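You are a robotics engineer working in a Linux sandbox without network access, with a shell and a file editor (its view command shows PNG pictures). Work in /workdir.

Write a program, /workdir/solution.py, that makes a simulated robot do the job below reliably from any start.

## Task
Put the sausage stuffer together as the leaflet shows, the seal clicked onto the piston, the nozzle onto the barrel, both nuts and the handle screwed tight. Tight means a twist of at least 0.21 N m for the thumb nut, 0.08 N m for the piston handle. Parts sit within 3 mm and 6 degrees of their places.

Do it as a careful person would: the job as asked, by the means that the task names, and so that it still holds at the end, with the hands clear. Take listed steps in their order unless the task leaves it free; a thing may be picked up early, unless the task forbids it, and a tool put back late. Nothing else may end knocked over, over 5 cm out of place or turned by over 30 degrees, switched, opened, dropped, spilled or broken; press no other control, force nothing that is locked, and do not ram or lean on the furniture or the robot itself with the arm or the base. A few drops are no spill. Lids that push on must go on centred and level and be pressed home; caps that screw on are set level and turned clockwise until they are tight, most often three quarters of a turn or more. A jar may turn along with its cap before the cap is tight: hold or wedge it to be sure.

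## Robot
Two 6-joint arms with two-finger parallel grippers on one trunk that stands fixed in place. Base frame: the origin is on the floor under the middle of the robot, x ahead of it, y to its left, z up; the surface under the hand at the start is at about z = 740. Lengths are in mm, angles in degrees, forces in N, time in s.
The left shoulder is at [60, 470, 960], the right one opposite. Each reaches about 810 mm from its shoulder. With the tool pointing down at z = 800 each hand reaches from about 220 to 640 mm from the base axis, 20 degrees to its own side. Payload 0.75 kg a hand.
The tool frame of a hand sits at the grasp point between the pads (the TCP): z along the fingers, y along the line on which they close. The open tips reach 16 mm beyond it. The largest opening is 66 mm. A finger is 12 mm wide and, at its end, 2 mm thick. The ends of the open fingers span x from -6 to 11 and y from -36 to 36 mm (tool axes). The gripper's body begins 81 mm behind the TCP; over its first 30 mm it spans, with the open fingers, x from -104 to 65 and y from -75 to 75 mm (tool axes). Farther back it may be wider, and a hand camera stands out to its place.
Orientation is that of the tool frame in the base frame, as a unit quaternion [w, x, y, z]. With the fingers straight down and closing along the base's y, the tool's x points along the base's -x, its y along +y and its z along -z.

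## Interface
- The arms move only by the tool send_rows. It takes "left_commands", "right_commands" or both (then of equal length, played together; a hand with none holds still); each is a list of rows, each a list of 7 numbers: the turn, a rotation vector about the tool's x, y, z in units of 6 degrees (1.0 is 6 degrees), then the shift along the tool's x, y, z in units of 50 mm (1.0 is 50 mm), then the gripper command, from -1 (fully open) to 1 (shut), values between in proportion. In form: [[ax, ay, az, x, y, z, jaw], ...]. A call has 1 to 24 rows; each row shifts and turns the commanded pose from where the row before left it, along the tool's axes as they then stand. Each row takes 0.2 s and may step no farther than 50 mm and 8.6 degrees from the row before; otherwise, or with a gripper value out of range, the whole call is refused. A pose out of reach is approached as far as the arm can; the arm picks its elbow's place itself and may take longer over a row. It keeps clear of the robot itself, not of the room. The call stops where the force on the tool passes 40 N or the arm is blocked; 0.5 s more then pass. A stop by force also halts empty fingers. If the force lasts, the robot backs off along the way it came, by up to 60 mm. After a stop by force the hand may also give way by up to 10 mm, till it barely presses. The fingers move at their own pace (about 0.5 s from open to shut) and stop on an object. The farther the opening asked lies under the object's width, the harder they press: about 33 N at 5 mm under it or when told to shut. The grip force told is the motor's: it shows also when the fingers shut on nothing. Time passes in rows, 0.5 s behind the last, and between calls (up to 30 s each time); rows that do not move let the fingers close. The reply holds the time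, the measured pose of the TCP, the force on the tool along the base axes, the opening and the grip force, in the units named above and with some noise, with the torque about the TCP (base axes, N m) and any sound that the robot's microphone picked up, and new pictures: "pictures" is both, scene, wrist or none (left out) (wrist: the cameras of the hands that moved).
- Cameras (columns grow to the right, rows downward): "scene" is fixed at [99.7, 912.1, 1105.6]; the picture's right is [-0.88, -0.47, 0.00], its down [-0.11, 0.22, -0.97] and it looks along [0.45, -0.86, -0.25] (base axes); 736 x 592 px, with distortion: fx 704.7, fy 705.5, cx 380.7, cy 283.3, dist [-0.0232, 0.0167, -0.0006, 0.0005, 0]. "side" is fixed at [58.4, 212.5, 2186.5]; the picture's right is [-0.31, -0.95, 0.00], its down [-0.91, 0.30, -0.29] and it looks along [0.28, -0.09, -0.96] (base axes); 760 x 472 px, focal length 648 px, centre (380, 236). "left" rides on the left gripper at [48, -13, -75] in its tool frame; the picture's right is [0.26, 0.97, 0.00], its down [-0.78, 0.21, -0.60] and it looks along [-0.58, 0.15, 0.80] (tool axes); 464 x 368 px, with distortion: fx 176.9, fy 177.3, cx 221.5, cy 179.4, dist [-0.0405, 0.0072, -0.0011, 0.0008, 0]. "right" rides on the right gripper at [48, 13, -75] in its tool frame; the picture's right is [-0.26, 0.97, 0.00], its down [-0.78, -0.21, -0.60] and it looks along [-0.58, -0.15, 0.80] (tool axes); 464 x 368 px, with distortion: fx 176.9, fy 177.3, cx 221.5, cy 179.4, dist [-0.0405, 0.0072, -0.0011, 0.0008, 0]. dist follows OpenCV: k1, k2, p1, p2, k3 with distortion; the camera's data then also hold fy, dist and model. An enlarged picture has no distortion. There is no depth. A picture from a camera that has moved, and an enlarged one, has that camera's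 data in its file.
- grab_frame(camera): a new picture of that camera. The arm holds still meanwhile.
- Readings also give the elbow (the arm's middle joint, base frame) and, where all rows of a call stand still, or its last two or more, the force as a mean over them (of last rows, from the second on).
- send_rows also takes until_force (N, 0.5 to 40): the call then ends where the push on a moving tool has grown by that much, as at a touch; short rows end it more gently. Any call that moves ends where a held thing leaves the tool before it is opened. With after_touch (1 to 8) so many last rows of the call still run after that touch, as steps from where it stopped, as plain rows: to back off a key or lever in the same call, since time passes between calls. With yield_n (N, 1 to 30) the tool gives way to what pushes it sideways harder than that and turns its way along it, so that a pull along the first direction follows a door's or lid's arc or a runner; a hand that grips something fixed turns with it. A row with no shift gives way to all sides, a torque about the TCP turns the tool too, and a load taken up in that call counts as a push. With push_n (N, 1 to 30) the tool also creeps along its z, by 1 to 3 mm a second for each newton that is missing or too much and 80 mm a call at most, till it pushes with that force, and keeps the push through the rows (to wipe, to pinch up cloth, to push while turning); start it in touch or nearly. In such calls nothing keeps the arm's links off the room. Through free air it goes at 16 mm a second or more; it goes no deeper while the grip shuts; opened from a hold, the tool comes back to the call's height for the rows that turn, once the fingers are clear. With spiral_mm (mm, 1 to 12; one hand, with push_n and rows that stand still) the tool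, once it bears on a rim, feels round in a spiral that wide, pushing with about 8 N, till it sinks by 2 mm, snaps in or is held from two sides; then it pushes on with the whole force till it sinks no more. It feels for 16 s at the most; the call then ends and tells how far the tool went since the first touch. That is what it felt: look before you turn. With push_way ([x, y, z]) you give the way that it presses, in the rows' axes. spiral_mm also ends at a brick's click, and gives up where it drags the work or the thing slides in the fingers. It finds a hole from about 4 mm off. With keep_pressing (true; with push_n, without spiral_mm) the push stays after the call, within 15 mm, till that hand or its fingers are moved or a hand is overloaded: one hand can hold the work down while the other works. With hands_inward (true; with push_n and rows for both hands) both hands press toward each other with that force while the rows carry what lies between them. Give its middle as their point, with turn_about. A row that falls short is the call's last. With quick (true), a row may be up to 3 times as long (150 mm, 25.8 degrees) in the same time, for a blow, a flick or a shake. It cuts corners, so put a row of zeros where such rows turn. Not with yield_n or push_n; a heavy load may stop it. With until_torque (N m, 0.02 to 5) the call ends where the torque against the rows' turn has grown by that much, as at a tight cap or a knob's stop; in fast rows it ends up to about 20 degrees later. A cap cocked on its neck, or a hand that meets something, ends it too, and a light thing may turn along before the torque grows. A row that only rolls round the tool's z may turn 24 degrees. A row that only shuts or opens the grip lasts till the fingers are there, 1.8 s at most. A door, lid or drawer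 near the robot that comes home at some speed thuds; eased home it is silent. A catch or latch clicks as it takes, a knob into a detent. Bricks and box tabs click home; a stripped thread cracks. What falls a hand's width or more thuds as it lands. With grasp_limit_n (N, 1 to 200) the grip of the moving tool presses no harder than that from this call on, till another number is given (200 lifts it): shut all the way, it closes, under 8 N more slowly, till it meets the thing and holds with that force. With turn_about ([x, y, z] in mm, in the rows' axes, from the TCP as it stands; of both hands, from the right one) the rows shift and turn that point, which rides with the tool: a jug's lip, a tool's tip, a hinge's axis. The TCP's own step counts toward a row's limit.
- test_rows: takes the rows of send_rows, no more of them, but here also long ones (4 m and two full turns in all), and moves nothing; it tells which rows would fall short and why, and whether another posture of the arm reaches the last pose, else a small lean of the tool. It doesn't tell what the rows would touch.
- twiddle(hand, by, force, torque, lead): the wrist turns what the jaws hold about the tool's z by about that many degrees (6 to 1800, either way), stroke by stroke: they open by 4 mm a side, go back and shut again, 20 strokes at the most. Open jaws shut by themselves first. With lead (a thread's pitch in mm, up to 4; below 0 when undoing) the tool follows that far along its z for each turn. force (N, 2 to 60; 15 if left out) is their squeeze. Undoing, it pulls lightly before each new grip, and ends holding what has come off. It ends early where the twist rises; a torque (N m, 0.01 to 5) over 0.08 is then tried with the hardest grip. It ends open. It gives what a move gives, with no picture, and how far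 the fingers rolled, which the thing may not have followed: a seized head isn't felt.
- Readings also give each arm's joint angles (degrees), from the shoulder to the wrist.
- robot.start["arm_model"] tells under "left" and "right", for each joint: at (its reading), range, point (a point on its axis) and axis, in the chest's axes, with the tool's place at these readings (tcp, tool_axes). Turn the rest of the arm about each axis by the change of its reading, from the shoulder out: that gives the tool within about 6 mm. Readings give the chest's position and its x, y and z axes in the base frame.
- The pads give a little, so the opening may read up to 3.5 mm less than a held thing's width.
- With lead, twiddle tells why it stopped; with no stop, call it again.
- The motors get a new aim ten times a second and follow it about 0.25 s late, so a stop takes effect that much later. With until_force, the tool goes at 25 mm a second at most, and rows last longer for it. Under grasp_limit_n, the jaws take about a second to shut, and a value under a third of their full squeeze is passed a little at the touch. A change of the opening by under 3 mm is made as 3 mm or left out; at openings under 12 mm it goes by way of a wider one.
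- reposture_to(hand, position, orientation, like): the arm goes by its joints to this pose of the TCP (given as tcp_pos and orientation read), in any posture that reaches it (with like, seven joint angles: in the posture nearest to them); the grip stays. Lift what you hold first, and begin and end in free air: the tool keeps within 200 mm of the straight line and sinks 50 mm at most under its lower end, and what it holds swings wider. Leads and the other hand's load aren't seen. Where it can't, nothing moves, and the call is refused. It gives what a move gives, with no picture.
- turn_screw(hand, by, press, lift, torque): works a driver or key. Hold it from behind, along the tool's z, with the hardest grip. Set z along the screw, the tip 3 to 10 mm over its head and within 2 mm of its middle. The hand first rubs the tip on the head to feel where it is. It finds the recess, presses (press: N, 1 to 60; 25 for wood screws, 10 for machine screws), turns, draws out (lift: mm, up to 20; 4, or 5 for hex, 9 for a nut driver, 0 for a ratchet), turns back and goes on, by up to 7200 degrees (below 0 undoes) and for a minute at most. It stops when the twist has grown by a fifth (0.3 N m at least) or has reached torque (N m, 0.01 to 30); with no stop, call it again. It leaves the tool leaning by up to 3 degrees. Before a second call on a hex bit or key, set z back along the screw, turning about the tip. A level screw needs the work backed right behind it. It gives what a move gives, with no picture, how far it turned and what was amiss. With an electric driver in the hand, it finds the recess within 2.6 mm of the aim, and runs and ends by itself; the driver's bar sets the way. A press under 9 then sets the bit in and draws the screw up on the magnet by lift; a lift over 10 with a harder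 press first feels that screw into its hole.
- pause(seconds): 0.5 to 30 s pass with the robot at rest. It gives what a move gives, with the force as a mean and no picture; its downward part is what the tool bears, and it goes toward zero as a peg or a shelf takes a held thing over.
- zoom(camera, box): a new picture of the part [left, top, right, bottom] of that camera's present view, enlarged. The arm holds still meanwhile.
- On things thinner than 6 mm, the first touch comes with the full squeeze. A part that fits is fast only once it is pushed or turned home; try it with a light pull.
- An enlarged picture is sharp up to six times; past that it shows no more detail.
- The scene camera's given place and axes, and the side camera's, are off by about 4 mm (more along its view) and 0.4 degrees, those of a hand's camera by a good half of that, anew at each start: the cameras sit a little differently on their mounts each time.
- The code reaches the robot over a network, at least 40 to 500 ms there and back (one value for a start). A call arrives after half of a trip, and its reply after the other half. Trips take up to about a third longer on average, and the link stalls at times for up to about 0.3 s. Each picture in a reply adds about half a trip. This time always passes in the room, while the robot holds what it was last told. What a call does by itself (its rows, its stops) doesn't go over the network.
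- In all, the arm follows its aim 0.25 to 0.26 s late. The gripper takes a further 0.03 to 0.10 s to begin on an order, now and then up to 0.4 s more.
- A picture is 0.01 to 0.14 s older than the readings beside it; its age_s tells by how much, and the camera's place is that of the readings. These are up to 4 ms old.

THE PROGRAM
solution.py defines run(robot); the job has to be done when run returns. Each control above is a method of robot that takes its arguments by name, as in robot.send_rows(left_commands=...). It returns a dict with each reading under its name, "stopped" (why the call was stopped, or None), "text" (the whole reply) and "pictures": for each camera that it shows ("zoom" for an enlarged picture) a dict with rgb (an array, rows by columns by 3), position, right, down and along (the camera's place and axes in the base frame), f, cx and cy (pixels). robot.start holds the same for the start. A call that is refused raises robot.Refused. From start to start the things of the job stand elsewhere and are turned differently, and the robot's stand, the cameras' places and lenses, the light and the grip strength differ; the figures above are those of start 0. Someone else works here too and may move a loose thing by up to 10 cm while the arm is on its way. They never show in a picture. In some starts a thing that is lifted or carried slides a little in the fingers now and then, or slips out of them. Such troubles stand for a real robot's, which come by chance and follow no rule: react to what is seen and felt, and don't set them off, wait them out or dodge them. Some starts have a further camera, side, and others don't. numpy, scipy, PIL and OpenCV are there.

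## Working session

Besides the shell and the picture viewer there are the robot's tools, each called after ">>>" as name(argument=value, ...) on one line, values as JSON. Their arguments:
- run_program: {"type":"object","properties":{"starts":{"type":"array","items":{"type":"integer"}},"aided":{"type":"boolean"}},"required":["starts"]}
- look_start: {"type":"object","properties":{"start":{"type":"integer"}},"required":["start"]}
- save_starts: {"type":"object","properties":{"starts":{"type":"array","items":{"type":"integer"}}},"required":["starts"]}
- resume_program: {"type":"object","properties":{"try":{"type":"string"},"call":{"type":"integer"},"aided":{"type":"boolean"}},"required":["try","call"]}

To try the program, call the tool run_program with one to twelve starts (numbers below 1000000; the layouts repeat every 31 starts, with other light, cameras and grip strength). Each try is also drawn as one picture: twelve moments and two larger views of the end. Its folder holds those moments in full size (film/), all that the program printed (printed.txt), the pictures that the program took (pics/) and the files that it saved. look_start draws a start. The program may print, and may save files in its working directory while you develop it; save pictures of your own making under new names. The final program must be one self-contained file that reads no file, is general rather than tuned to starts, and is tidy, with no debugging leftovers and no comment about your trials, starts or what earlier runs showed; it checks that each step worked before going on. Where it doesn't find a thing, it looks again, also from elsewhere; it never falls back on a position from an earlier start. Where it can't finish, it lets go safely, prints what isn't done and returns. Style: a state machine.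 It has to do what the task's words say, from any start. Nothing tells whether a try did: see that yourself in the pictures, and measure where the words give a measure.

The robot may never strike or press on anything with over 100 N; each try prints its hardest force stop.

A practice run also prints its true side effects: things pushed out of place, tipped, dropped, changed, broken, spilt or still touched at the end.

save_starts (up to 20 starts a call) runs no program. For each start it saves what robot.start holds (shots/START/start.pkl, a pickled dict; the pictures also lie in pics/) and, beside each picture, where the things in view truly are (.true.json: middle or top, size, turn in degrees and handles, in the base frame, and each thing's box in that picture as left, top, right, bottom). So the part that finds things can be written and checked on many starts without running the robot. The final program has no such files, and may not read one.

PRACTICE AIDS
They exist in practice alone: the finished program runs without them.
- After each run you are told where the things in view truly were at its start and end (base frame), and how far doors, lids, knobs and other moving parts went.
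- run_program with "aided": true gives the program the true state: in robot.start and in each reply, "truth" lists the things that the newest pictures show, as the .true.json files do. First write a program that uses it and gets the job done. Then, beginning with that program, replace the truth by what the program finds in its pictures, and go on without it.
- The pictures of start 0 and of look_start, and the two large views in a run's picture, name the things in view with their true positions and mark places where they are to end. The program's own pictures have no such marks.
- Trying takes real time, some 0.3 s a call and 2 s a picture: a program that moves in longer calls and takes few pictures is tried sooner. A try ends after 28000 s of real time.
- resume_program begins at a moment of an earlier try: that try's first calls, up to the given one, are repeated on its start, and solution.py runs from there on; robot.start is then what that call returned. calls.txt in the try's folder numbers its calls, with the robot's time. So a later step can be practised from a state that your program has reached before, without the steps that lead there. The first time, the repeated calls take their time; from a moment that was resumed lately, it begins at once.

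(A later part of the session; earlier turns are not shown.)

```bash
cd /workdir && cat t18.py; echo ------; cat t57.py; echo ------; cat rs.sh; echo -----; cat src/drag.py; ls runs/079_start6019 runs/079_start6019/pics | head -30; tail -30 runs/079_start6019/calls.txt | cut -c1-200
```

```text
import sys; sys.path.insert(0,'/workdir/src')
import os; os.makedirs('/tmp/off',exist_ok=True); os.chdir('/tmp/off')
from harness import *
def why(room,q,opening,load=()):
    T=room.world.tool(room.hand,q); f=FINGER_POINTS+[0,opening/2,0]; j=chain(room.hand,q)[1]
    out=[]
    sets=[('fing',apply(T,np.r_[f,f*[1,-1,1]]),0),('body',apply(T,BODY_POINTS[room.hand]),2),('arm',np.r_[np.linspace(j[2],j[3],9),np.linspace(j[3],apply(T,(0,0,-150)),3)],40)]+[(n,apply(T@l,PART_POINTS[kind_of(n)]),0) for n,l in load]
    for n,p,m in sets:
        d=room.distances(p).min(1)-m+1000*np.isin(room.names,[a for a,_ in load]); out.append('%s:%s %.0f'%(n,room.names[d.argmin()],d.min()))
    return ' '.join(out)
def show(job,hand,goal,opening=None):
    W=job.world; a=job.arms[hand]; room=Room(W,hand); q=W.solve(hand,goal,W.postures(hand,goal)); opening=max(opening or 0,a.opening)
    print(hand,fmt(a.pose),np.round(a.q),why(room,a.q,opening,a.load)); print(' ->',fmt(goal),np.round(q),why(room,q,opening,a.load))
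    for r in (40,90,150):
        for q0 in (a.q,q):
            h=lifted(hand,q0,r); print('  lift',r,None if h is None else (np.round(h),np.round([room.clearance(x,opening,a.load) for x in between(hand,q0,h)])))
    print('route',route(room,a.q,q,opening,a.load) is not None)
def ld(p): return pickle.load(open('/workdir/runs/'+p+'.pkl','rb'))[0]
home=lambda hand: tool_frame((310, 420 * SIDE[hand], 1070), 180 - 12 * SIDE[hand])
if __name__=='__main__':
    j=ld('038_start2/state_68'); m=Planner(j.world).direct('barrel'); show(j,'left',j.world.pose('barrel')@m.grasp.pose@shift(z=-110),26)
    j=ld('038_start2/state_158'); m=Planner(j.world).direct('seal'); show(j,'right',j.world.pose('seal')@m.grasp.pose@shift(z=-110),26);show(j,'right',j.world.pose('seal')@m.grasp.pose@shift(z=-45),26)
    j=ld('038_start4/state_51'); show(j,'right',home('right'))
    j=ld('038_start4/state_232'); P=Planner(j.world); w=P.onward('left',P.ways_in('nozzle'),['base','barrel']); show(j,'left',w[0]@inv(j.world.locals['nozzle']))
------
import glob,sys,collections
for d in sorted(sum([glob.glob('/workdir/runs/%s_*'%p) for p in sys.argv[1:]],[])):
    c=[l.split() for l in open(d+'/calls.txt')]; t=[float(x[1]) for x in c]; runs=[];k=0;at=[]
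        short=c[i][3]=='send_rows' and 0.8<t[i]-t[i-1]<1.32
        if short:k+=1
        else:
            if k>=6: at.append('%d@%d'%(k,t[i]))
            k=0
    print(d[-13:],' '.join(at))
------
#!/bin/bash
# rs.sh rundir call STATE 'stop tuple' most [extra python]
cat > /workdir/solution.py <<EOT
import sys; sys.path.insert(0,'/workdir/src')
from harness import *
def run(robot):
    job=load(robot,'/workdir/runs/$1/state_$2.pkl'); job.troubles=Counter()
    ${6:-pass}
    drive(job,'$3',stop=$4,most=$5)
EOT
-----
from plan import *

# ------------------------------------------------------- placing the base

Drag = namedtuple("Drag", "move post blockers")
DRAG_COST, DRAG_STEP, DRAG_STEPS, UNREACHABLE = 4.0, 15.0, 12, 1000.0
PIVOT_ARM = 160.0   # drawn sideways by a post, the base turns about a point this far from that post
BASE_RIM = np.concatenate([oblong(62.5, 100, 19.5, 3), *[[(x, y), (-x, -y)] for x, y in
                           ((62.5, 0), (62.5, 40), (62.5, -40), (0, 100))]]) @ [1, 1j]


class Chart:
    """Distances to the things in a room, at one height, for points given as complex numbers."""

    def __init__(self, room, height, only=None, ignore=()):
        x, y = np.meshgrid(np.arange(0, 800, 5.0), np.arange(-500, 500, 5.0), indexing="ij")
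        ignore = [*ignore, *[name for name in room.names if only is not None and name not in only]]
        self.grid = room.gaps(np.c_[x.ravel(), y.ravel(), np.full(x.size, height)], ignore).reshape(x.shape)

    def __call__(self, z):
        i, j = np.rint(z.real / 5).astype(int), np.rint(z.imag / 5).astype(int) + 100
        return self.grid[np.clip(i, 0, len(self.grid) - 1), np.clip(j, 0, self.grid.shape[1] - 1)]


def level_pose(middle, facing):
    return shift(middle.real, middle.imag, TABLE) @ rz(np.degrees(np.angle(facing)))


def dragged(middle, facing, post, step):
    """The base's middle and facing (complex) after a post at `post` along its y was moved by a small step."""
    moved = middle + 1j * post * facing + step
    facing = facing * np.exp(-1j * np.sign(post) * (step / facing).real / PIVOT_ARM)
    return moved - 1j * post * facing, facing


class Siting:
    """Finds where the base should stand for the arms to reach all of it, and how to drag it there."""

    def __init__(self, world):
        self.world, self.planner = world, Planner(world)
        self.todo = [name for name in LOOSE_PARTS if not is_mounted(world, name)]
        room, B = self.planner.rooms["left"], world.pose("base")
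        self.start = complex(*B[:2, 3]), complex(*B[:2, 0])
        fixed = ["table", *[name for name, _ in world.group("base")]]
        self.small = [name for name in self.todo if kind_of(name) in ("nut", "handle")]
        self.walls = Chart(room, TABLE + 9, ignore=fixed + self.small)
        self.walls.grid = np.minimum(self.walls.grid, np.arange(0, 800, 5.0)[:, None] - work_area(world)[0][0] + 15)
        self.movable = {name: Chart(room, TABLE + 9, only=[name]) for name in self.small}
        self.headroom = Chart(room, TABLE + CUP_FLOOR + OUTLET_Z, ignore=fixed + ["barrel", "nozzle"])
        self.takers = {name: [hand for hand in SIDE if self.planner.take(name, GRASPS[kind_of(name)], [hand])]
                       for name in self.small}

    def rim(self, chart, middle, facing):
        return chart(middle[..., None] + facing[..., None] * BASE_RIM).min(-1)

    def overhead(self, hand, z, height):
        """The strain of an upright tool over points."""
        T = np.tile(np.eye(4), (len(z), 1, 1))
        outward = z - complex(*shoulder(hand)[:2])
        T[:, 0, 3], T[:, 2, 3] = abs(outward), height
        return strain(self.world.postures(hand, frame(shoulder(hand) * [1, 1, 0]) @ rz(-45 * SIDE[hand]) @ T
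                                          @ tool_frame((0, 0, 0), 180)))

    def screw_cost(self, name, z, height):
        return np.min([self.overhead(hand, z, height) + RELAY_COST * (hand not in self.takers[name])
                       for hand in SIDE], 0)

    def rough_cost(self, middle, facing):
        """About how hard the rest of the job would be with the base there."""
        cost = sum((np.maximum(abs(middle - complex(*shoulder(hand)[:2])) - 640, 0) / 35) ** 2 for hand in SIDE)
        if "handle" in self.todo:
            cost += self.screw_cost("handle", middle, TABLE + 250)
        nuts = [nut for nut in NUTS if nut in self.todo]
        posts = [middle + 1j * y * facing for y in (POST_Y, -POST_Y)]
        cost += np.minimum(*[sum(self.screw_cost(nut, post, TABLE + 210) for nut, post in zip(nuts, order))
                             for order in (posts, posts[::-1])])
        if "nozzle" in self.todo:
            line = middle[:, None] + facing[:, None] * np.array([80, 105, 130, 160, 190])
            cost += (np.maximum(28 - (self.headroom(line) + [0, 0, -4, 4, 6]).min(1), 0) / 3.5) ** 2
            cost += (np.maximum(abs(line[:, 2] - complex(*shoulder("left")[:2])) - 620, 0) / 35) ** 2
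        return cost

    def candidates(self):
        """Ways of up to three drags: rough cost, end pose, and the first drag's post, step and length."""
        middle, facing = (np.array([z]) for z in self.start)
        least = min(7.0, self.rim(self.walls, middle, facing)[0] - 1)
        spent, first, hit = np.zeros(1), np.zeros((1, 3), complex), np.zeros((1, len(self.small)), bool)
        found = [(self.rough_cost(middle, facing), spent, middle, facing, first)]
        posts, steps = np.tile([POST_Y, -POST_Y], 24), DRAG_STEP * np.exp(np.arange(24).repeat(2) * 1j * np.pi / 12)
        for depth in range(3):
            k, j = np.divmod(np.arange(len(middle) * len(posts)), len(posts))
            m, f, h, reached = middle[k], facing[k], hit[k], []
            for n in range(1, DRAG_STEPS + 1):
                m, f = dragged(m, f, posts[j], steps[j])
                arms = np.min([abs(m + 1j * posts[j] * f - complex(*shoulder(hand)[:2])) for hand in SIDE], 0)
                ok = (self.rim(self.walls, m, f) > least) & (arms < 700)
                m, f, k, j, h = m[ok], f[ok], k[ok], j[ok], h[ok]
                for i, name in enumerate(self.small):
                    h[:, i] |= self.rim(self.movable[name], m, f) < 12
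                cost = spent[k] + DRAG_COST + n * 0.12 + RELAY_COST * (h.sum(1) - hit[k].sum(1))
                how = first[k] if depth else np.c_[posts[j], steps[j], np.full(len(j), n)]
                reached.append((cost, m, f, how, h.copy()))
            spent, middle, facing, first, hit = (np.concatenate(column) for column in zip(*reached))
            order = np.argsort(spent)
            cells = np.rint(np.c_[middle.real / 10, middle.imag / 10, np.angle(facing) / 0.17]) @ [1, 1e3, 1e6]
            keep = order[np.unique(cells[order], return_index=True)[1]]
            cost = spent[keep] + self.rough_cost(middle[keep], facing[keep])
            found.append((cost, spent[keep], middle[keep], facing[keep], first[keep]))
            keep = keep[np.argsort(np.minimum(cost, spent[keep] + 25) + RANDOM.uniform(0, 12, len(keep)))[:400]]
            spent, middle, facing, first, hit = spent[keep], middle[keep], facing[keep], first[keep], hit[keep]
        return [np.concatenate(column) for column in zip(*found)]

    def true_cost(self, B, limit):
        """The cost of fitting all the rest with the base at B; endless if it is over the limit."""
        world, total = self.world.imagine("base", B), 0.0
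        for name in self.todo:
            joint, seat = JOINTS[kind_of(name)], free_seats(world, name)[0]
            if name != "seal":
                moves = Planner(world).moves(name, 3 if name in self.small or rank(world.pose(name)) else 1)
                total += sum(move.cost for move in moves) if moves else UNREACHABLE
                if total > limit:
                    return np.inf
                if moves:
                    seat = inv(world.pose(joint.target)) @ moves[-1].way[-1]
            world = world.imagine(name, seat, joint.target)
        return total

    def drag(self, post, step, count):
        """A drag with its hand and grasp and the small parts that lie in its way, or None."""
        track = [self.start]
        for _ in range(count):
            track.append(dragged(*track[-1], post, step))
        middle, facing = np.array(track[1:]).T
        blockers = [name for name in self.small if self.rim(self.movable[name], middle, facing).min() < 12]
        world = self.world
        for name in blockers:
            world = world.imagine(name, shift(z=-1000))
        way = [level_pose(*pose) for pose in track[1:]]
        aim = shift(step.real * 4, step.imag * 4) @ way[-1]
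        grasps = [g._replace(cost=RANDOM.uniform(0, 1)) for g in post_grasps(post)
                  if apply(aim @ g.pose, GRIPPER_CORNERS)[:, 0].min() > 195]
        move = Planner(world).choose("base", [way], grasps, TRAYS)
        return move and Drag(move, post, blockers)

    def plan(self):
        """The base's best place and the first drag towards it (None if it is there)."""
        rough, spent, middle, facing, first = self.candidates()
        best, tried, drags = (np.inf, None, None), [], {}
        for k in [0, *np.argsort(rough)[:4000]]:
            if len(tried) > (8 if best[0] < UNREACHABLE else 40) or spent[k] > best[0]:
                break
            if not np.isfinite(rough[k]) or any(abs(middle[k] - m) + 90 * abs(facing[k] - f) < 35 for m, f in tried):
                continue
            how = first[k][0].real, first[k][1], int(first[k][2].real)
            if k and how not in drags:
                drags[how] = self.drag(*how) if len(drags) < 60 else None
            if not k or drags[how]:
                tried.append((middle[k], facing[k]))
                cost = spent[k] + (drags[how].move.cost / 2 if k else 0)
                cost += self.true_cost(level_pose(middle[k], facing[k]), best[0] - cost)
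                if cost < best[0]:
                    best = cost, level_pose(middle[k], facing[k]), drags.get(how)
        return best
runs/079_start6019:
calls.txt
film
film.png
pics
printed.txt
solution.py

runs/079_start6019/pics:
000_left.json
000_left.png
000_right.json
000_right.png
000_scene.json
000_scene.png
000_side.json
000_side.png
006_zoom.json
006_zoom.png
007_zoom.json
007_zoom.png
009_zoom.json
009_zoom.png
011_zoom.json
011_zoom.png
014_zoom.json
014_zoom.png
015_zoom.json
015_zoom.png
018_zoom.json
184 292.5 s send_rows
185 293.4 s send_rows
186 297.8 s send_rows
187 298.6 s send_rows
188 298.7 s zoom
189 299.2 s zoom
190 299.7 s zoom
191 299.9 s zoom
192 300.2 s zoom
193 300.5 s zoom
194 300.8 s zoom
195 301.0 s zoom
196 301.3 s zoom
197 320.4 s send_rows
198 321.6 s send_rows
199 322.4 s send_rows
200 323.2 s send_rows
201 323.4 s zoom
202 323.7 s zoom
203 324.2 s zoom
204 324.5 s zoom
205 324.8 s zoom
206 325.0 s zoom
207 325.3 s zoom
208 325.5 s zoom
209 325.8 s zoom
210 335.2 s send_rows
211 336.4 s send_rows
212 337.2 s send_rows
213 338.0 s send_rows
```

```bash
cd /workdir && cat src/hands.py; cat src/room.py
```

```text
from find import *

# ---------------------------------------------------- taking and letting go

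HARDEST = 200
# The pull on a post that moves the base, across and along the line of the posts, and the lift that eases it (N).
DRAG_FORCES, DRAG_LIFT = np.array([9.0, 15.0, 1.0]), 6.0


class Hands(Finder):
    """Taking, carrying and putting down."""

    def holder(self, name):
        return next((hand for hand, arm in self.arms.items() if arm.holding == name), None)

    def free_hands(self):
        return [hand for hand, arm in self.arms.items() if arm.is_free]

    def go_near(self, hand, goals, opening=None):
        """Travel to the first of some poses that is in reach and clear, or else to the last."""
        arm, room = self.arms[hand], Room(self.world, hand, other_arm=False)
        for T in goals[:-1]:
            q = self.world.postures(hand, T)
            if strain(q) < 12 and room.clearance(q, opening or arm.opening, arm.load, T=T) > 6:
                return self.go(hand, T, opening)
        return self.go(hand, goals[-1], opening)

    def withdraw(self, hand, distance=50.0, up=False):
        """Move straight out of a tight place by the clearest way: along the fingers if need be, or upwards."""
        arm, room, options = self.arms[hand], Room(self.world, hand), []
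        back, inward = -arm.pose[:3, 2], heading(bearing(shoulder(hand) - arm.pose[:3, 3]))
        ways = [UP, UP + back, back] if up else [back, UP + back, UP]
        for k, way in enumerate([*ways, UP + 0.4 * inward, UP + inward]):
            try:
                path = arm.line(frame(distance * unit(way)) @ arm.pose, 10)
            except NoWay:
                continue
            options.append((k - sum(min(room.clearance(q, arm.opening, arm.load), 3) for q in path), k, path))
        if not options or not arm.follow(arm.claim(min(options)[2])):
            raise Trouble(f"the {hand} hand can't draw back")

    def approach(self, name, move):
        """Bring the fingers to their place at a part, with looks at it on the way."""
        world, hand, grasp, arm = self.world, move.hand, move.grasp, self.arms[move.hand]

        def tool(back):
            return world.pose(name) @ grasp.pose @ shift(z=-back)

        def watch(slack):
            if not self.look(hand, [name], slack=slack):
                raise Trouble(f"the {name} is not where it was")

        def close_in(back, step, tolerance):
            arm.glide(tool(back), step)
            arm.settle(tool(back), tolerance)
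            if gap(arm.pose, tool(back))[0] > 6:
                raise Trouble(f"the {hand} hand doesn't get to the {name}", (hand, tool(0)))

        if OTHER[hand] in self.free_hands():
            self.park(OTHER[hand])
        self.go_near(hand, [tool(110), tool(80), tool(BACK_OFF)], grasp.opening)
        watch(SHOVED)
        if not Planner(world).take(name, [grasp], [hand]):
            raise NoWay(f"the {name} can't be taken as planned")
        self.go(hand, tool(BACK_OFF))
        watch(SHOVED)
        close_in(28, 12, 1.5)
        watch(None)
        close_in(0, 7, 0.8)

    def reach_for(self, name, move):
        """Close the fingers on a part."""
        grasp, arm = move.grasp, self.arms[move.hand]
        self.approach(name, move)
        arm.grip(HARDEST)
        if abs(arm.opening - grasp.width + 1) > 4 or arm.opening < grasp.width / 2:
            arm.jaws(grasp.opening)
            raise Trouble(f"the fingers did not close on the {name}", (move.hand, arm.pose))

    def take(self, name, move, lift=40):
        """Pick a part up."""
        world, hand, arm = self.world, move.hand, self.arms[move.hand]
        self.reach_for(name, move)
        held = world.relative(name, hand)[0]
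        world.put(name, shift(y=-(held @ move.grasp.pose)[1, 3]) @ held, EXACT, hand)
        world.loosen(name, (1.2, 0.8, 1.2, 3, 3, 3), world.pivot(name))
        arm.holding, arm.held_width = name, arm.opening
        if lift:
            self.withdraw(hand, lift, up=True)
        self.check_load(hand)

    def check_load(self, hand):
        """See how the held part sits in the fingers now."""
        world, name = self.world, self.arms[hand].holding
        world.loosen(name, CREPT, world.pivot(name))
        if not self.look(hand, [name], slack=SLID):
            world.loosen(name, SLID, world.pivot(name))
            if not self.measure(name, hand, np.eye(4), (1.5, 1.5, 1.5, 9, 9, 9), free=self.free_hands(), slack=SLID):
                raise Trouble(f"the {name} can't be seen in the hand")

    def let_go(self, hand, parent, widest=22.0):
        """Open the fingers as far as there is room for; the part now rests on `parent`."""
        arm = self.arms[hand]
        name, arm.holding = arm.holding, None
        self.world.attach(name, parent)
        room = Room(self.world, hand, table_weight=0)
        widths = [min(arm.opening + more, WIDEST) for more in (8, 12, 17, 22) if more <= widest]
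        arm.jaws(max(widths, key=lambda width: room.clearance(arm.q, width) + 0.05 * width))

    def put_down(self, hand, spot):
        """Set the held part down at a pose on the table or a tray."""
        world, arm, name = self.world, self.arms[hand], self.arms[hand].holding

        def tool(rise):
            return shift(z=rise) @ spot @ inv(world.relative(name, hand)[0])

        self.go_near(hand, [tool(80), tool(55), tool(30)])
        self.check_load(hand)
        self.go(hand, tool(30))
        self.check_load(hand)
        arm.glide(tool(6))
        arm.settle(tool(5), 1.5)
        arm.push(tool(-2), -2 * UP, until_force=20)
        arm.push(arm.pose)
        self.let_go(hand, None)
        self.withdraw(hand)
        world.put(name, spot, EXACT)
        world.loosen(name, (3, 3, 0.3, 0.5, 0.5, 5), world.pivot(name))
        if not self.look(hand, [name], slack=SHOVED):
            raise Trouble(f"the {name} did not stay where it was put")

    def put_away(self, hand):
        """Set the held part down at any free place, if it can be, at one that it can be fitted from.
        If it has turned so far in the fingers that it can't be laid flat, it is let go with an edge down."""
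        name, planner = self.arms[hand].holding, Planner(self.world)
        spots, held = planner.spots(name, any_way_up=True), self.world.locals[name]
        extra = np.minimum(planner.prospects(name, spots)[0], 10) + 5 * np.array([rank(T) for T in spots])
        extra += np.linalg.norm(spots[:, :3, 3] - self.arms[hand].pose[:3, 3], axis=1) / 200
        for angle in (0, 15, -15, 30, -30, 50, -50):
            poses = spots @ inv(held) @ ry(angle) @ held
            poses[:, 2, 3] += lowest(spots, PART_POINTS[kind_of(name)]) - lowest(poses, PART_POINTS[kind_of(name)])
            way = planner.onward(hand, np.stack([shift(z=30) @ poses, poses], 1), extra=extra)
            if way is not None:
                return self.put_down(hand, way[-1])
        raise NoWay(f"there is no place to put the {name} down")

    def relay(self, name, move):
        self.take(name, move)
        self.put_down(move.hand, move.way[-1])

    def swivel(self, move):
        """Slide the lying barrel round by its outlet."""
        world, arm = self.world, self.arms[move.hand]
        planned = world.pose("barrel")
        self.take("barrel", move, 0)
        held = inv(planned) @ arm.pose
        for T in move.way:
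            arm.glide(shift(z=6) @ T @ held)
        arm.push(move.way[-1] @ held)
        self.let_go(move.hand, None)
        self.withdraw(move.hand)
        world.loosen("barrel", (4, 4, 2, 3, 3, 4), world.pivot("barrel"))
        if not self.look(move.hand, ["barrel"], slack=SHOVED):
            raise Trouble("the barrel did not stay where it was slid to")

    def drag(self, drag):
        """Draw the base along by one of its posts."""
        world, hand, arm = self.world, drag.move.hand, self.arms[drag.move.hand]
        planned, post = world.pose("base"), shift(y=drag.post)
        self.reach_for("base", drag.move)
        start, held = world.pose("base"), inv(world.pose("base")) @ arm.pose
        way = start @ inv(planned) @ drag.move.way
        course, path, pulls = (way[-1] @ post - start @ post)[:3, 3], [], []
        for a, b in zip([start, *way], way):
            path += [arm.solve(blend(a, b, s) @ held, path[-1] if path else None) for s in (0.5, 1)]
            pulls += [b[:3, :3] @ (DRAG_FORCES * unit(DRAG_FORCES * (course @ b[:3, :3]))) + DRAG_LIFT * UP] * 2
        arm.follow(path[:1] * 3 + path, [share * pulls[0] for share in (0.3, 0.6, 0.9)] + pulls)
        arm.push(arm.pose)
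        reached = arm.pose @ inv(held)
        middle = apply(reached, post[:3, 3])
        world.put("base", shift(middle[0], middle[1], TABLE) @ rz(yaw_of(reached)) @ inv(post), EXACT)
        world.loosen("base", (3, 3, 0.2, 0.2, 0.2, 3 + len(way)), post)
        arm.jaws(drag.move.grasp.opening)
        self.look("scene", ["base"])
        self.withdraw(hand, 65)
        if not self.measure("base", hand, np.eye(4), (1.5, 1.5, 1.5, 1, 1, 0.7), free=[hand]):
            raise Trouble("the base is not where it was drawn to")
from world import *

# --------------------------------------------------------------- clearance


def prism(hx, hy, r, z0, z1, T=np.eye(4), wall=1e6):
    """A solid for distance tests: a rounded rectangle, hollow if `wall` is given, from z0 to z1."""
    return T @ shift(z=(z0 + z1) / 2), (hx, hy, r, wall, (z1 - z0) / 2)


def cylinder(r, z0, z1, T=np.eye(4), wall=1e6):
    return prism(r, r, r, z0, z1, T, wall)


def box(x0, x1, y0, y1, z0, z1):
    return prism((x1 - x0) / 2, (y1 - y0) / 2, 0, z0, z1, shift((x0 + x1) / 2, (y0 + y1) / 2))


def limb(a, b, r):
    return cylinder(r, -r / 2, np.linalg.norm(b - a) + r / 2, frame(a, swing(UP, b - a)))


SOLIDS = {
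    "base": [prism(62.5, 100, 19.5, 0, PLATE), cylinder(47.2, PLATE, CUP_TOP, wall=6.4),
             *[cylinder(radius, 0, top, shift(y=y))
               for y in (POST_Y, -POST_Y) for radius, top in ((8, POST_SHOULDER), (4, STUD_TOP))]],
    "barrel": [cylinder(40.5, 0, BARREL_TOP, wall=2.6), cylinder(12.5, 40, SPIGOT_X, shift(z=OUTLET_Z) @ ry(90))],
    "nozzle": [cylinder(15, 0, 30, ry(90)), cylinder(9, 30, 100, ry(90))],
    "piston": [cylinder(r, 0, top) for r, top in ((36, FLANGE), (29, HUB_TOP), (7.8, ROD_TOP), (4, PISTON_TOP))],
    "seal": [cylinder(36.5, 0, 12, wall=7.2)],
    "bridge": [prism(17, 93, 16.5, 0, BRIDGE_THICKNESS)],
    "nut": [cylinder(15.5, 0, 19)],
    "handle": [cylinder(13, 0, 30), cylinder(8.5, -50, 50, shift(z=20) @ ry(90))],
    "tray": [prism(160, 140, 20, 0, 10, wall=5)],
}
# The two rests on the left tray that the nozzle lies on at first, in the nozzle's frame, and that frame in the tray's.
CRADLE, CRADLED = [box(9, 17, -19.5, 19.5, -20, 1), box(70, 78, -12.5, 12.5, -20, 1)], shift(8, 75, 24)
ROBOT = [box(-400, 180, -630, 630, 0, 830), *[cylinder(80, -130, 40, frame(shoulder(hand))) for hand in SIDE]]
TRAYS = ("left tray", "right tray")
BERTH = {"arm": 15, "robot": 6, "clutter": 5}


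def gripper_body(hand):
    y = -12.6 * SIDE[hand]
    return [box(-23, 23, -76, 76, -101, -76), box(-29, 29, -45, 45, -101, -97), box(-38, 25, -22, 22, -145, -101),
            box(25, 65, y - 12, y + 12, -100, -76), box(-72, -38, -22, 22, -140, -112),
            prism(23.5, 24, 0, -14, 14, shift(-88, 0, -121) @ ry(27))]


def skin(solids, spacing):
    """Points on the surface of solids."""
    points = []
    for T, (hx, hy, r, _, hz) in solids:
        corners = oblong(hx, hy, r, int(r * 1.6 / spacing) + 2)
        sides = zip(corners, np.roll(corners, -1, 0))
        ring = np.concatenate([np.linspace(a, b, int(np.ceil(np.linalg.norm(b - a) / spacing - 1e-6)), endpoint=False)
                               for a, b in sides])
        levels = np.linspace(-hz, hz, int(2 * hz / spacing) + 2)
        points += [apply(T, np.c_[ring, np.full(len(ring), z)]) for z in levels]
    return np.concatenate(points)


def finger_points():
    z = np.r_[16, 12, 7, np.arange(0, -72, -8.0)]
    x0, x1, y0, y1 = (np.interp(z, FINGER[:, 0], FINGER[:, k]) for k in (1, 2, 3, 4))
    x0, x1 = np.minimum(x0, TIP_X - 8), np.maximum(x1, TIP_X + 8)
    return np.concatenate([np.c_[x0 + s * (x1 - x0), y, z] for s in (0, 0.33, 0.67, 1) for y in (y0, y1)])


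FINGER_POINTS = finger_points()
BODY_POINTS = {hand: skin(gripper_body(hand), 12) for hand in SIDE}
PART_POINTS = {kind: skin(solids, 12) for kind, solids in SOLIDS.items()}


def floor_height(world, points):
    """The height of what a loose part would rest on at each point."""
    height = np.full(len(points), TABLE)
    for name, half, rise in [(tray, (157, 137), TRAY_FLOOR - TABLE) for tray in TRAYS] + [("base", (62, 100), PLATE)]:
        if name in world.parts:
            height[(abs(apply(inv(world.pose(name)), points)[:, :2]) < half).all(1)] = TABLE + rise
    return height


def work_area(world):
    """Least and greatest x and y of the part of the table that the trays show to be there."""
    corners = np.concatenate([apply(world.pose(tray), PART_POINTS["tray"])[:, :2] for tray in TRAYS])
    return corners.min(0), corners.max(0)


def cradle_pose(world):
    """Where the cradle is. While the nozzle lies in it, that tells it better than the tray does."""
    T = world.pose("left tray") @ CRADLED
    if world.footing("nozzle") == "nozzle":
        nozzle = world.pose("nozzle")
        if gap(nozzle, T)[0] < 40 and nozzle[2, 3] > T[2, 3] - 3 and abs(wrap(yaw_of(nozzle) - yaw_of(T))) < 12:
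            return shift(*nozzle[:2, 3], T[2, 3]) @ rz(yaw_of(nozzle))
    return T


def thing_solids(world):
    found = [("table", *box(-400, 1500, -1500, 1500, 0, TABLE))] + [("robot", *solid) for solid in ROBOT]
    for name in world.parts:
        T = world.pose(name)
        found += [(name, T @ local, size) for local, size in SOLIDS[kind_of(name)]]
        if name in TRAYS:
            found.append(("table", *prism(160, 140, 20, 0, TRAY_FLOOR - TABLE, T)))
        if name == "left tray":
            found += [("cradle", cradle_pose(world) @ local, size) for local, size in CRADLE]
    if all(tray in world.parts for tray in TRAYS):
        back = max(world.pose(name)[0, 3] + (170 if name in TRAYS else 130)
                   for name in (*TRAYS, "base") if name in world.parts)
        found.append(("clutter", *prism(300, 1500, 0, -100, 300, shift(back, 0, TABLE) @ ry(15) @ shift(300))))
    return found


def arm_solids(world, hand):
    T, points, half = world.pose(hand), chain(hand, world.joints[hand])[1], world.openings[hand] / 2
    solids = gripper_body(hand) + [box(-28, 28, -half - 28, half + 28, -76, -25),
                                   box(-18, 16, -half - 20, half + 20, -25, 16)]
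    if world.screwing == hand:
        solids += [cylinder(110, -150, -76), cylinder(half + 32, -76, -25)]
    limbs = [limb(a, b, 45) for a, b in zip(points[1:4], [*points[2:4], apply(T, (0, 0, -150))])]
    return [("arm", T @ local, size) for local, size in solids] + [("arm", *solid) for solid in limbs]


class Room:
    """What one arm has to keep clear of, as the world model stands."""

    def __init__(self, world, hand, things=True, other_arm=True, table_weight=1.0):
        self.world, self.hand = world, hand
        found = (thing_solids(world) if things else []) + (arm_solids(world, OTHER[hand]) if other_arm else [])
        self.names = np.array([name for name, _, _ in found])
        self.back = np.array([inv(T)[:3] for _, T, _ in found], np.float32)
        self.sizes = np.array([size for _, _, size in found], np.float32)
        self.berth = np.array([BERTH.get(name, 0) for name in self.names], np.float32)
        self.weight = np.where(self.names == "table", table_weight, 1.0)

    def distances(self, points, which=slice(None)):
        X = self.back[which] @ np.r_[points.T, [np.ones(len(points))]].astype(np.float32)
        hx, hy, r, wall, hz = self.sizes[which].T[:, :, None]
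        a, b = abs(X[:, 0]) - hx + r, abs(X[:, 1]) - hy + r
        flat = np.hypot(np.maximum(a, 0), np.maximum(b, 0)) + np.minimum(np.maximum(a, b), 0) - r
        flat, up = np.maximum(flat, -flat - wall), abs(X[:, 2]) - hz
        inside = np.minimum(np.maximum(flat, up), 0)
        return np.hypot(np.maximum(flat, 0), np.maximum(up, 0)) + inside - self.berth[which, None]

    def nearest(self, points, ignore=(), within=40):
        """The least distance from the points to any solid."""
        middle = (points.min(0) + points.max(0)) / 2
        near = self.distances(middle[None])[:, 0] < np.linalg.norm(points - middle, axis=1).max() + within
        for name in ignore:
            near &= self.names != name
        return float((self.distances(points, near).min(1) * self.weight[near]).min(initial=within))

    def gaps(self, points, ignore=()):
        """The distance from each point to the nearest solid."""
        return self.distances(points, ~np.isin(self.names, ignore)).min(0, initial=1000)

    def finger_room(self, T, opening, ignore=()):
        finger = FINGER_POINTS + [0, opening / 2, 0]
        return self.nearest(apply(T, np.r_[finger, finger * [1, -1, 1]]), ignore)

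    def clearance(self, q, opening, load=(), mating=(), T=None, enough=-np.inf):
        """Room to spare for the arm at q; no more is tested once it is under `enough`. `load` lists the
        carried parts with their poses in the hand. They may touch the things `mating`."""
        T = self.world.tool(self.hand, q) if T is None else T
        carried = [name for name, _ in load]
        least = self.finger_room(T, opening, carried)
        if least > enough:
            least = min(least, self.nearest(apply(T, BODY_POINTS[self.hand]), carried) - 2)
        for name, local in load:
            if least > enough:
                least = min(least, self.nearest(apply(T @ local, PART_POINTS[kind_of(name)]), [*carried, *mating]))
        if least > enough:
            joints = chain(self.hand, q)[1]
            arm = np.r_[np.linspace(joints[2], joints[3], 9), np.linspace(joints[3], apply(T, (0, 0, -150)), 3)]
            least = min(least, self.nearest(arm, carried, 80) - 40)
        return least
```

```bash
cd /workdir && cat src/harness.py; sed -n 1,140p src/world.py
```

```text
from dev import *
import rig as R, os, builtins, sys
from job import *
import job as J, traceback
os.makedirs('ov',exist_ok=True)
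LOG=open('log.txt','a')
def say(*a): print(*a,file=LOG,flush=True)
STATE={'n':0,'calls':0,'wrench':[]}
def fmt(T): return '(%.1f %.1f %.1f | yaw %.1f tilt %.1f)'%(*T[:3,3],yaw_of(T),tilt_of(T))
def _read(self,picture,camera,names,slack=None,_o=R.Rig.read):
    W=self.world; fits=[]; of=World.fit
    def fit(w,p,c,n):
        T0=w.relative(n,c)[0]; f=of(w,p,c,n); fits.append((n,f,untwist(inv(T0)@f.pose),w.screens(c,n))); return f
    World.fit=fit
    try: seen=_o(self,picture,camera,names,slack)
    finally: World.fit=of
    tries=Counter(x[0] for x in fits)
    fits=[max([x for x in fits if x[0]==n],key=lambda x:(seen.get(n) is x[1],x[1].score)) for n in tries]
    STATE['n']+=1
    say('  pic %d %s f=%.0f:'%(STATE['n'],camera,picture.f),'; '.join('%s%s %.2f n%d s%.1f w%.0f %s'%(n+'*'*(tries[n]>2),'' if n in seen else ' REJECT',f.score,f.count,f.surprise,f.spread,' '.join('%.1f'%x for x in d)) for n,f,d,_ in fits))
    from see import Outline
    im=(255*(picture.rgb[:,:,::-1]/255.)**.75).astype(np.uint8).copy()
    for n,f,_,scr in fits:
        o=Outline(picture,W.meshes(n),f.pose,scr,spacing=6)
        if len(o):
            for p in o.project(f.pose)[0]: cv2.circle(im,tuple(int(x) for x in p*16),12,(0,255,0) if n in seen else (255,0,255),-1,cv2.LINE_AA,4)
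    cv2.imwrite('ov/%03d.jpg'%STATE['n'],im)
    return seen
R.Rig.read=_read
def _call(self,control,_o=R.Rig.call,**k):
    r=_o(self,control,**k); STATE['calls']+=1
    for t in r.get('truth',[]): STATE.setdefault('truth',{})[t['name']]=t
    extra=[l for l in r['text'].split('\n') if not l.startswith(('clock','left_','right_','left joints','right joints','chest','stops so far','picture','truth')) and l.strip()]
    if control!='zoom' and (r['stopped'] or extra): say('  call',STATE['calls'],control,r['stopped'],' / '.join(extra)[:400])
    return r
R.Rig.call=_call
def _zoom(self,camera,box=None,_o=R.Rig.zoom):
    STATE['calls']+=1; return _o(self,camera,box)
R.Rig.zoom=_zoom
def seed(job,start):
    W=job.world; tr=truth(start)
    for n,ts in tr.items():
        if n not in NAME: continue
        k=NAME[n]; ts=sorted([t for t in ts if t['centre'][0]<560 or k!='tray'],key=lambda t:-t['centre'][1])
        for i,t in enumerate(ts):
            name=k if k not in('nut','tray') else (('left ','right ') if k=='tray' else ('first ','second '))[i if len(ts)>1 else int(t['centre'][1]<0)]+k
            T=true_pose(t)
            if k=='tray': T[2,3]=740
            W.put(name,T,(3,3,.3,.3,.3,3))
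def save(job,tag):
    robot=job.robot; job.robot=None
    pickle.dump((job,STATE),open('state_%s.pkl'%tag,'wb')); job.robot=robot
    say('SAVED',tag,'at call',STATE['calls'])
def load(robot,path):
    job,st=pickle.load(open(path,'rb')); job.robot=robot; STATE.update(st); return job
def status(job,hand,tag=''):
    a=job.arms[hand]; say(tag,'tool',fmt(a.pose),'open %.1f'%a.opening,'F',np.round(a.force,1),'M',a.torque,'call',STATE['calls'])
def rel(job,name,other,tag=''):
    h=[h for h in SIDE if job.world.rides_on(name,h)]
    say(tag,name,'in',other,fmt(job.world.relative(name,other)[0]),'sd',np.round(job.world.doubt(name,other),1),'F',np.round(job.arms[h[0]].force,1) if h else '','call',STATE['calls'])
def inhand(job,hand,name,grasp): say('in hand',untwist(job.world.relative(name,hand)[0]@grasp.pose),job.world.doubt(name,hand),'open',job.arms[hand].opening)


import find as F
def draw_fit(picture,W,camera,name,f,ok):
    STATE['n']+=1
    im=(255*(picture.rgb[:,:,::-1]/255.)**.75).astype(np.uint8).copy()
    o=Outline(picture,W.meshes(name),f.pose,W.screens(camera+' camera',name),spacing=6)
    if len(o):
        for p in o.project(f.pose)[0]: cv2.circle(im,tuple(int(x) for x in p*16),12,(0,255,0) if ok else (255,0,255),-1,cv2.LINE_AA,4)
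    cv2.imwrite('ov/%03d.jpg'%STATE['n'],im)
def _try(self,picture,camera,name,rest,T,step,slack,_o=F.Finder.try_pose):
    f=_o(self,picture,camera,name,rest,T,step,slack)
    draw_fit(picture,self.world,camera,name,f,f.score>SURE)
    say('  pic %d try %s %s tilt%.0f %s f=%.0f score %.2f n%d s%.1f'%(STATE['n'],camera,name,tilt_of(rest.pose),'level' if slack[2]<1 else 'lean',picture.f,f.score,f.count,f.surprise),fmt(self.world.pose(camera+' camera')@f.pose))
    return f
F.Finder.try_pose=_try
def _sweep(world,picture,camera,name,area,rests,_o=F.sweep,**k):
    t=time.time(); found,step=_o(world,picture,camera,name,area,rests,**k)
    out=[]
    for s,r,T in found:
        if len(out)<3 and all(gap(T,U)[0]>40 for _,U in out): out.append((s,T))
    STATE['n']+=1; im=(255*(picture.rgb[:,:,::-1]/255.)**.75).astype(np.uint8).copy()
    im[abs(picture.field(0)[0])==0]//=2
    for (s,T),c in zip(out,((0,255,0),(0,255,255),(0,0,255))):
        T=inv(world.pose(camera+' camera'))@T; o=Outline(picture,world.meshes(name),T,spacing=4)
        if len(o):
            for p in o.project(T)[0]: cv2.circle(im,tuple(int(x) for x in p*16),10,c,-1,cv2.LINE_AA,4)
    cv2.imwrite('ov/%03d.jpg'%STATE['n'],im)
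    say('  pic %d sweep %s %s f=%.0f step %.1f %.1fs:'%(STATE['n'],camera,name,picture.f,step,time.time()-t),'; '.join('%.2f (%.0f %.0f)'%(s,*T[:2,3]) for s,T in out))
    return found,step
F.sweep=_sweep
def compare(job,s):
    L=pickle.load(open('/workdir/layouts.pkl','rb'))[s%31] if isinstance(s,int) else s
    W=job.world; out=[]
    for name in ['base',*TRAYS,*LOOSE_PARTS]:
        if name not in W.parts: out.append(name+' MISSING'); continue
        k=kind_of(name); T=W.pose(name); ts=[true_pose(t) for n,v in L.items() if NAME.get(n)==k for t in v]
        U=min(ts,key=lambda U:gap(U,T)[0]); per=RESTS[k][0].period; dy=(yaw_of(T)-yaw_of(U)+per/2)%per-per/2
        out.append('%s%s %s y%.0f t%.0f'%('BAD ' if np.linalg.norm(T[:2,3]-U[:2,3])>14 else '',name,np.round(T[:3,3]-U[:3,3]).astype(int),dy,tilt_of(T)))
    say('COMPARE',' | '.join(out))
def which_layout(job):
    L=pickle.load(open('/workdir/layouts.pkl','rb')); p=job.robot.start['pictures']['scene']['position']
    return min(range(31),key=lambda k:gap(true_pose(L[k]['stuffer base'][0]),job.world.pose('base'))[0]+gap(true_pose(L[k]['stuffer base'][0]),job.world.pose('base'))[1])


def _facing(picture,group,T,screens,beyond,_o=F.facing):
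    a=_o(picture,group,T,screens,beyond); say('  pic facing',a); return a
F.facing=R.facing=_facing
def wrap_method(cls,name,before=None,after=None):
    o=getattr(cls,name)
    def w(self,*a,**k):
        if before: before(self,*a,**k)
        r=o(self,*a,**k)
        if after: after(self,r,*a,**k)
        return r
    w.__name__=name; setattr(cls,name,w)
def ins(s,tag): say(' ',tag,s.name,'h %.1f'%s.height,fmt(inv(s.seat)@s.world.relative(s.name,s.joint.target)[0]),'F',np.round(s.arm.force,1),'open %.1f'%s.arm.opening,'call',STATE['calls'])
wrap_method(Insertion,'push',after=lambda s,r,*a,**k: ins(s,'push%s'%(a,)))
wrap_method(Insertion,'line_up',after=lambda s,r,*a,**k: ins(s,'lined up sd%s'%np.round(s.world.doubt(s.name,s.joint.target),1)))
wrap_method(Insertion,'start_thread',after=lambda s,r,*a,**k: ins(s,'started'))
wrap_method(Hands,'reach_for',before=lambda s,n,m: say(' REACH',n,m.hand,'cost %.1f'%m.cost,'lean %.0f'%(180-tilt_of(s.world.pose(n)@m.grasp.pose)),fmt(s.world.pose(n)),'to',fmt(m.way[-1]) if len(m.way) else '','call',STATE['calls']),after=lambda s,r,n,m: status(s,m.hand,'  gripped'))
wrap_method(Hands,'put_down',before=lambda s,h,T: say(' PUT',h,fmt(T)))
wrap_method(Hands,'drag',after=lambda s,r,d: say(' DRAGGED',fmt(s.world.pose('base')),'planned',fmt(d.move.way[-1])))
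wrap_method(Job,'is_seated',after=lambda s,r,n: say(' SEATED',n,r,np.round(misfit(s.world,n),1),fmt(s.world.locals[n])))
wrap_method(Job,'see_seal',after=lambda s,r: say(' SEAL',fmt(s.world.locals['seal'])))
wrap_method(Screwing,'regrip',after=lambda s,r,*a: say('  regrip h %.1f wound %.0f open %.1f'%(s.height,s.wound,s.arm.opening),fmt(s.world.locals[s.name]),'off',np.round(s.arm.pose[:3,3]-s.world.pose(s.name)[:3,3],1),'call',STATE['calls']))
wrap_method(Arm,'roll',after=lambda s,r,a,*x,**k: a>0 and say('   roll %.0f'%a,r,'q5 %.0f'%s.q[5],'M %.2f'%s.torque[2],'F',np.round(s.force,1),'open %.1f'%s.opening))
def _print(*a):
    builtins.print(*a)
    if a and a[0]=='planning again:':
        t=a[1]; say(' SHUN',t,[(h,fmt(T)) for h,T in t.dead_ends],' > '.join(f.name for f in traceback.extract_tb(t.__traceback__) if f.name!='w'),'call',STATE['calls'])
J.print=_print
def _trouble(s,state,t):
    say('TROUBLE',state,repr(t),'call',STATE['calls'])
    if not isinstance(t,Trouble): say(traceback.format_exc())
    else: say('   at',' > '.join(f.name for f in traceback.extract_tb(t.__traceback__) if f.name!='w'))
wrap_method(Job,'after_trouble',before=_trouble)
def _played(s,r,aims,**k):
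    if 'mean force' in s.rig.reply['text'] and not s.rig.reply['stopped']: STATE['wrench'].append((s.hand,s.q,s.lag-s.sag,s.force,s.torque))
    if 'out of reach' in s.rig.reply['text']: say('   SHORT q',np.round(s.q),'aims',[np.round(inverses(s.hand,a)) for a in aims[::max(1,len(aims)//8)]])
wrap_method(Arm,'play',after=_played)
T0=time.time()
def drive(job,state='SURVEY',stop=(),most=99):
    """Run with a saved state before each step; stop before the given states."""
    plain=job.states
    def hook(k):
        def go():
            job.states=plain; save(job,'%d'%STATE['calls']); job.states=hooked
            say('STATE',k,'clock %.0f real %.0f'%(job.reply['clock'],time.time()-T0))
            if k in stop or sum(job.troubles.values())>most: return 'END'
            return plain[k]()
        return go
    hooked={k:hook(k) for k in plain}; job.states=hooked
    job.run(state); say('END done',sorted(job.done),'clock %.0f real %.0f'%(job.reply['clock'],time.time()-T0))

DROPS={}
def plan_drops(robot,count,names=None):
    rng=np.random.default_rng(int(abs(sum(robot.start['left_tcp_pos'])*10+sum(robot.start['pictures']['scene']['position'])*1000)))
    for n in rng.permutation(names or list(LOOSE_PARTS))[:count]: DROPS[str(n)]=rng.uniform(.15,.8)
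    say('DROPS',DROPS)
def _follow(self,path,forces=None,rest=1,_o=Arm.follow,**k):
    n=self.holding
    if n in DROPS and sys._getframe(1).f_code.co_name=='travel':
        P=np.array([forward(self.hand,q)[:3,3] for q in path]); d=np.linalg.norm(P[:,:2]-P[0,:2],axis=1)
        if d[-1]>80:
            i=int(np.argmax(d>DROPS.pop(n)*d[-1]))
            _o(self,path[:i+1],None,0); say('DROPPING',n,fmt(self.world.pose(n)),'call',STATE['calls'])
            self.holding=None; self.jaws(self.opening+25); self.jaws(0); self.world.forget(n)
            raise Dropped('the %s was let fall'%n)
    return _o(self,path,forces,rest,**k)
Arm.follow=_follow
wrap_method(Arm,'make_way',after=lambda s,r: r and say('  MADE WAY',s.hand,' > '.join(f.name for f in traceback.extract_stack()[-7:-2] if f.name!='w')))
wrap_method(Job,'recover',after=lambda s,r: say(' RECOVERED',r,'; '.join(n+fmt(s.world.pose(n)) for n in s.todo if n in s.world.parts and (tilt_of(s.world.pose(n))>3 or n==s.todo[0]))))
from see import *

# ------------------------------------------------------------- world model

CAMERA_MOUNT = {"left": frame((47.7, -12.6, -75), turn((-31.16, -24.0, 72.47))),
                "right": frame((47.7, 12.6, -75), turn((-25.66, -33.4, 100.8)))}
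MID_POSTURE = np.array([40.0, 20.0, 85.0, 0.0, 70.0, 0.0])
DRIFT = np.array([0.04, 0.04, 0.06, 0.1, 0.1, 0.1])
# An arm's errors: joint offsets, their slopes, their local drift, the shoulder's pose, two link lengths.
OFFSET, SLOPE, LOCAL, ROOT, LINKS = slice(0, 6), slice(6, 12), slice(12, 18), slice(18, 24), slice(24, 26)
ARM_SIGMA = np.r_[1.2, 1, 1, 3.5, 2.5, 2.5, 0.3, 0.4, 0.4, 0.3, 0.3, 0.1, DRIFT, 4, 4, 3, 0.6, 0.6, 0.01, 1.5, 1.5]
EXACT = (0.01,) * 6


class World:
    """A Kalman filter over a tree of frames: the arms' errors, the cameras and the parts."""

    def __init__(self):
        self.P = np.diag(np.tile(ARM_SIGMA, 2) ** 2)
        self.errors = {hand: np.zeros(len(ARM_SIGMA)) for hand in SIDE}
        self.slots = {hand + " wrist": slice(k * len(ARM_SIGMA), (k + 1) * len(ARM_SIGMA))
                      for k, hand in enumerate(SIDE)}
        self.joints, self.openings = {}, {}
        self.parents, self.locals, self.parts = {}, {}, []
        self.dead_ends, self.screwing = [], None
        for hand in SIDE:
            self.put(hand, np.eye(4), (0.4, 0.4, 0.7, 0.1, 0.1, 0.1), hand + " wrist")
            self.put(hand + " camera", CAMERA_MOUNT[hand], (2, 2, 4, 0.25, 0.25, 0.25), hand + " wrist")

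    def put(self, name, local, sigmas, parent=None):
        """Set a frame anew, with the uncertainty `sigmas` in its own axes."""
        if name not in self.slots:
            self.slots[name] = slice(len(self.P), len(self.P) + 6)
            self.P = np.pad(self.P, (0, 6))
        self.parents[name], self.locals[name] = parent, local
        self.parts = self.parts + [part for part in self.parents if kind_of(part) in MESH
                                   and part not in self.parts and self.rides_on(part, name)]
        self.P[self.slots[name]] = self.P[:, self.slots[name]] = 0
        self.loosen(name, sigmas)

    def forget(self, name):
        """A part, and all that is on it, is no longer known to be anywhere."""
        self.attach(name, None)
        self.parts = [part for part in self.parts if not self.rides_on(part, name)]

    def imagine(self, name, local, parent=None):
        """A copy for planning, with one part elsewhere."""
        other = copy.copy(self)
        other.locals, other.parents = {**self.locals, name: local}, {**self.parents, name: parent}
        other.parts = [*self.parts, *([] if name in self.parts else [name])]
        return other

    def loosen(self, name, sigmas, pivot=np.eye(4)):
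        """A frame may have moved by `sigmas`, about the frame `pivot` fixed in it."""
        A = carry(inv(pivot))
        self.P[self.slots[name], self.slots[name]] += A @ np.diag(np.square(sigmas)) @ A.T

    def pivot(self, name):
        """The frame in a part about which it is apt to move: the hand that holds it, or its middle, set level."""
        if self.parents[name] in SIDE:
            return inv(self.locals[name])
        return frame(MESH[kind_of(name)].middle * [1, 1, tilt_of(self.pose(name)) > 30], self.pose(name)[:3, :3].T)

    def loosened(self, name, sigmas):
        """A copy in which a part may have moved by `sigmas` about its pivot."""
        other = copy.copy(self)
        other.P = self.P.copy()
        other.loosen(name, sigmas, self.pivot(name))
        return other

    def spun(self, name, angle):
        """A copy in which a part has turned about its axis, without what is on it."""
        other, slot, A = self.loosened(name, EXACT), self.slots[name], carry(rz(angle))
        other.locals = {part: rz(-angle) @ T if self.parents[part] == name else T for part, T in self.locals.items()}
        other.locals[name] = self.locals[name] @ rz(angle)
        other.P[slot] = A @ other.P[slot]
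        other.P[:, slot] = other.P[:, slot] @ A.T
        other.loosen(name, (0.5, 0.5, 0.2, 0.1, 0.1, 6))
        return other

    def attach(self, name, parent):
        """From now on the frame moves with another one (None: with the table)."""
        self.locals[name], J = self.relative(name, parent)
        self.parents[name] = parent
        F = np.eye(len(self.P))
        F[self.slots[name]] = J
        self.P = F @ self.P @ F.T

    def move_joints(self, hand, q):
        if hand in self.joints:
            keep = math.exp(-0.5 * np.linalg.norm((q - self.joints[hand]) * [1, 1, 1, 0.5, 0.5, 0.3]) / 20)
            k = self.slots[hand + " wrist"].start + np.arange(LOCAL.start, LOCAL.stop)
            self.errors[hand][LOCAL] *= keep
            self.P[k] *= keep
            self.P[:, k] *= keep
            self.P[k, k] += (1 - keep ** 2) * DRIFT ** 2
        self.joints[hand] = q

    def wrist(self, hand, q, with_jacobian=False):
        """Where the tool frame truly is when the joints read q."""
        e, spread = self.errors[hand], (q - MID_POSTURE) / 60
        tool, points, axes = chain(hand, q + e[OFFSET] + e[SLOPE] * spread + e[LOCAL])
        links, root = unit(np.diff(points[1:4], axis=0)), frame(shoulder(hand))
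        T = root @ twist(e[ROOT]) @ inv(root) @ frame(e[LINKS] @ links) @ tool
        if not with_jacobian:
            return T
        Rt = tool[:3, :3].T
        joints = np.vstack([Rt @ np.radians(cross(axes, tool[:3, 3] - points)).T, Rt @ axes.T])
        return T, np.c_[joints, joints * spread, joints, carry(inv(root) @ tool), np.r_[Rt @ links.T, np.zeros((3, 2))]]

    def tool(self, hand, q):
        return self.wrist(hand, q) @ self.locals[hand]

    def solve(self, hand, T, near):
        """The joint readings near `near` at which the fingers truly have the pose T, or None."""
        q = near
        for _ in range(3):
            q = inverse(hand, T @ inv(self.tool(hand, q)) @ forward(hand, q), q)
            if q is None:
                break
        return q

    def postures(self, hand, T):
        """About the joint readings for each of many poses of the fingers."""
        e, root = self.errors[hand], frame(shoulder(hand))
        return inverses(hand, root @ inv(twist(e[ROOT])) @ inv(root) @ T) - e[OFFSET]

    def pose(self, name):
        if name is None:
            return np.eye(4)
        if name.endswith("wrist"):
            return self.wrist(name.split()[0], self.joints[name.split()[0]])
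        return self.pose(self.parents[name]) @ self.locals[name]

    def locate(self, name):
        """A frame's pose, and its twist for a change of the state."""
        J = np.zeros((6, len(self.P)))
        if name is None:
            return np.eye(4), J
        if name.endswith("wrist"):
```

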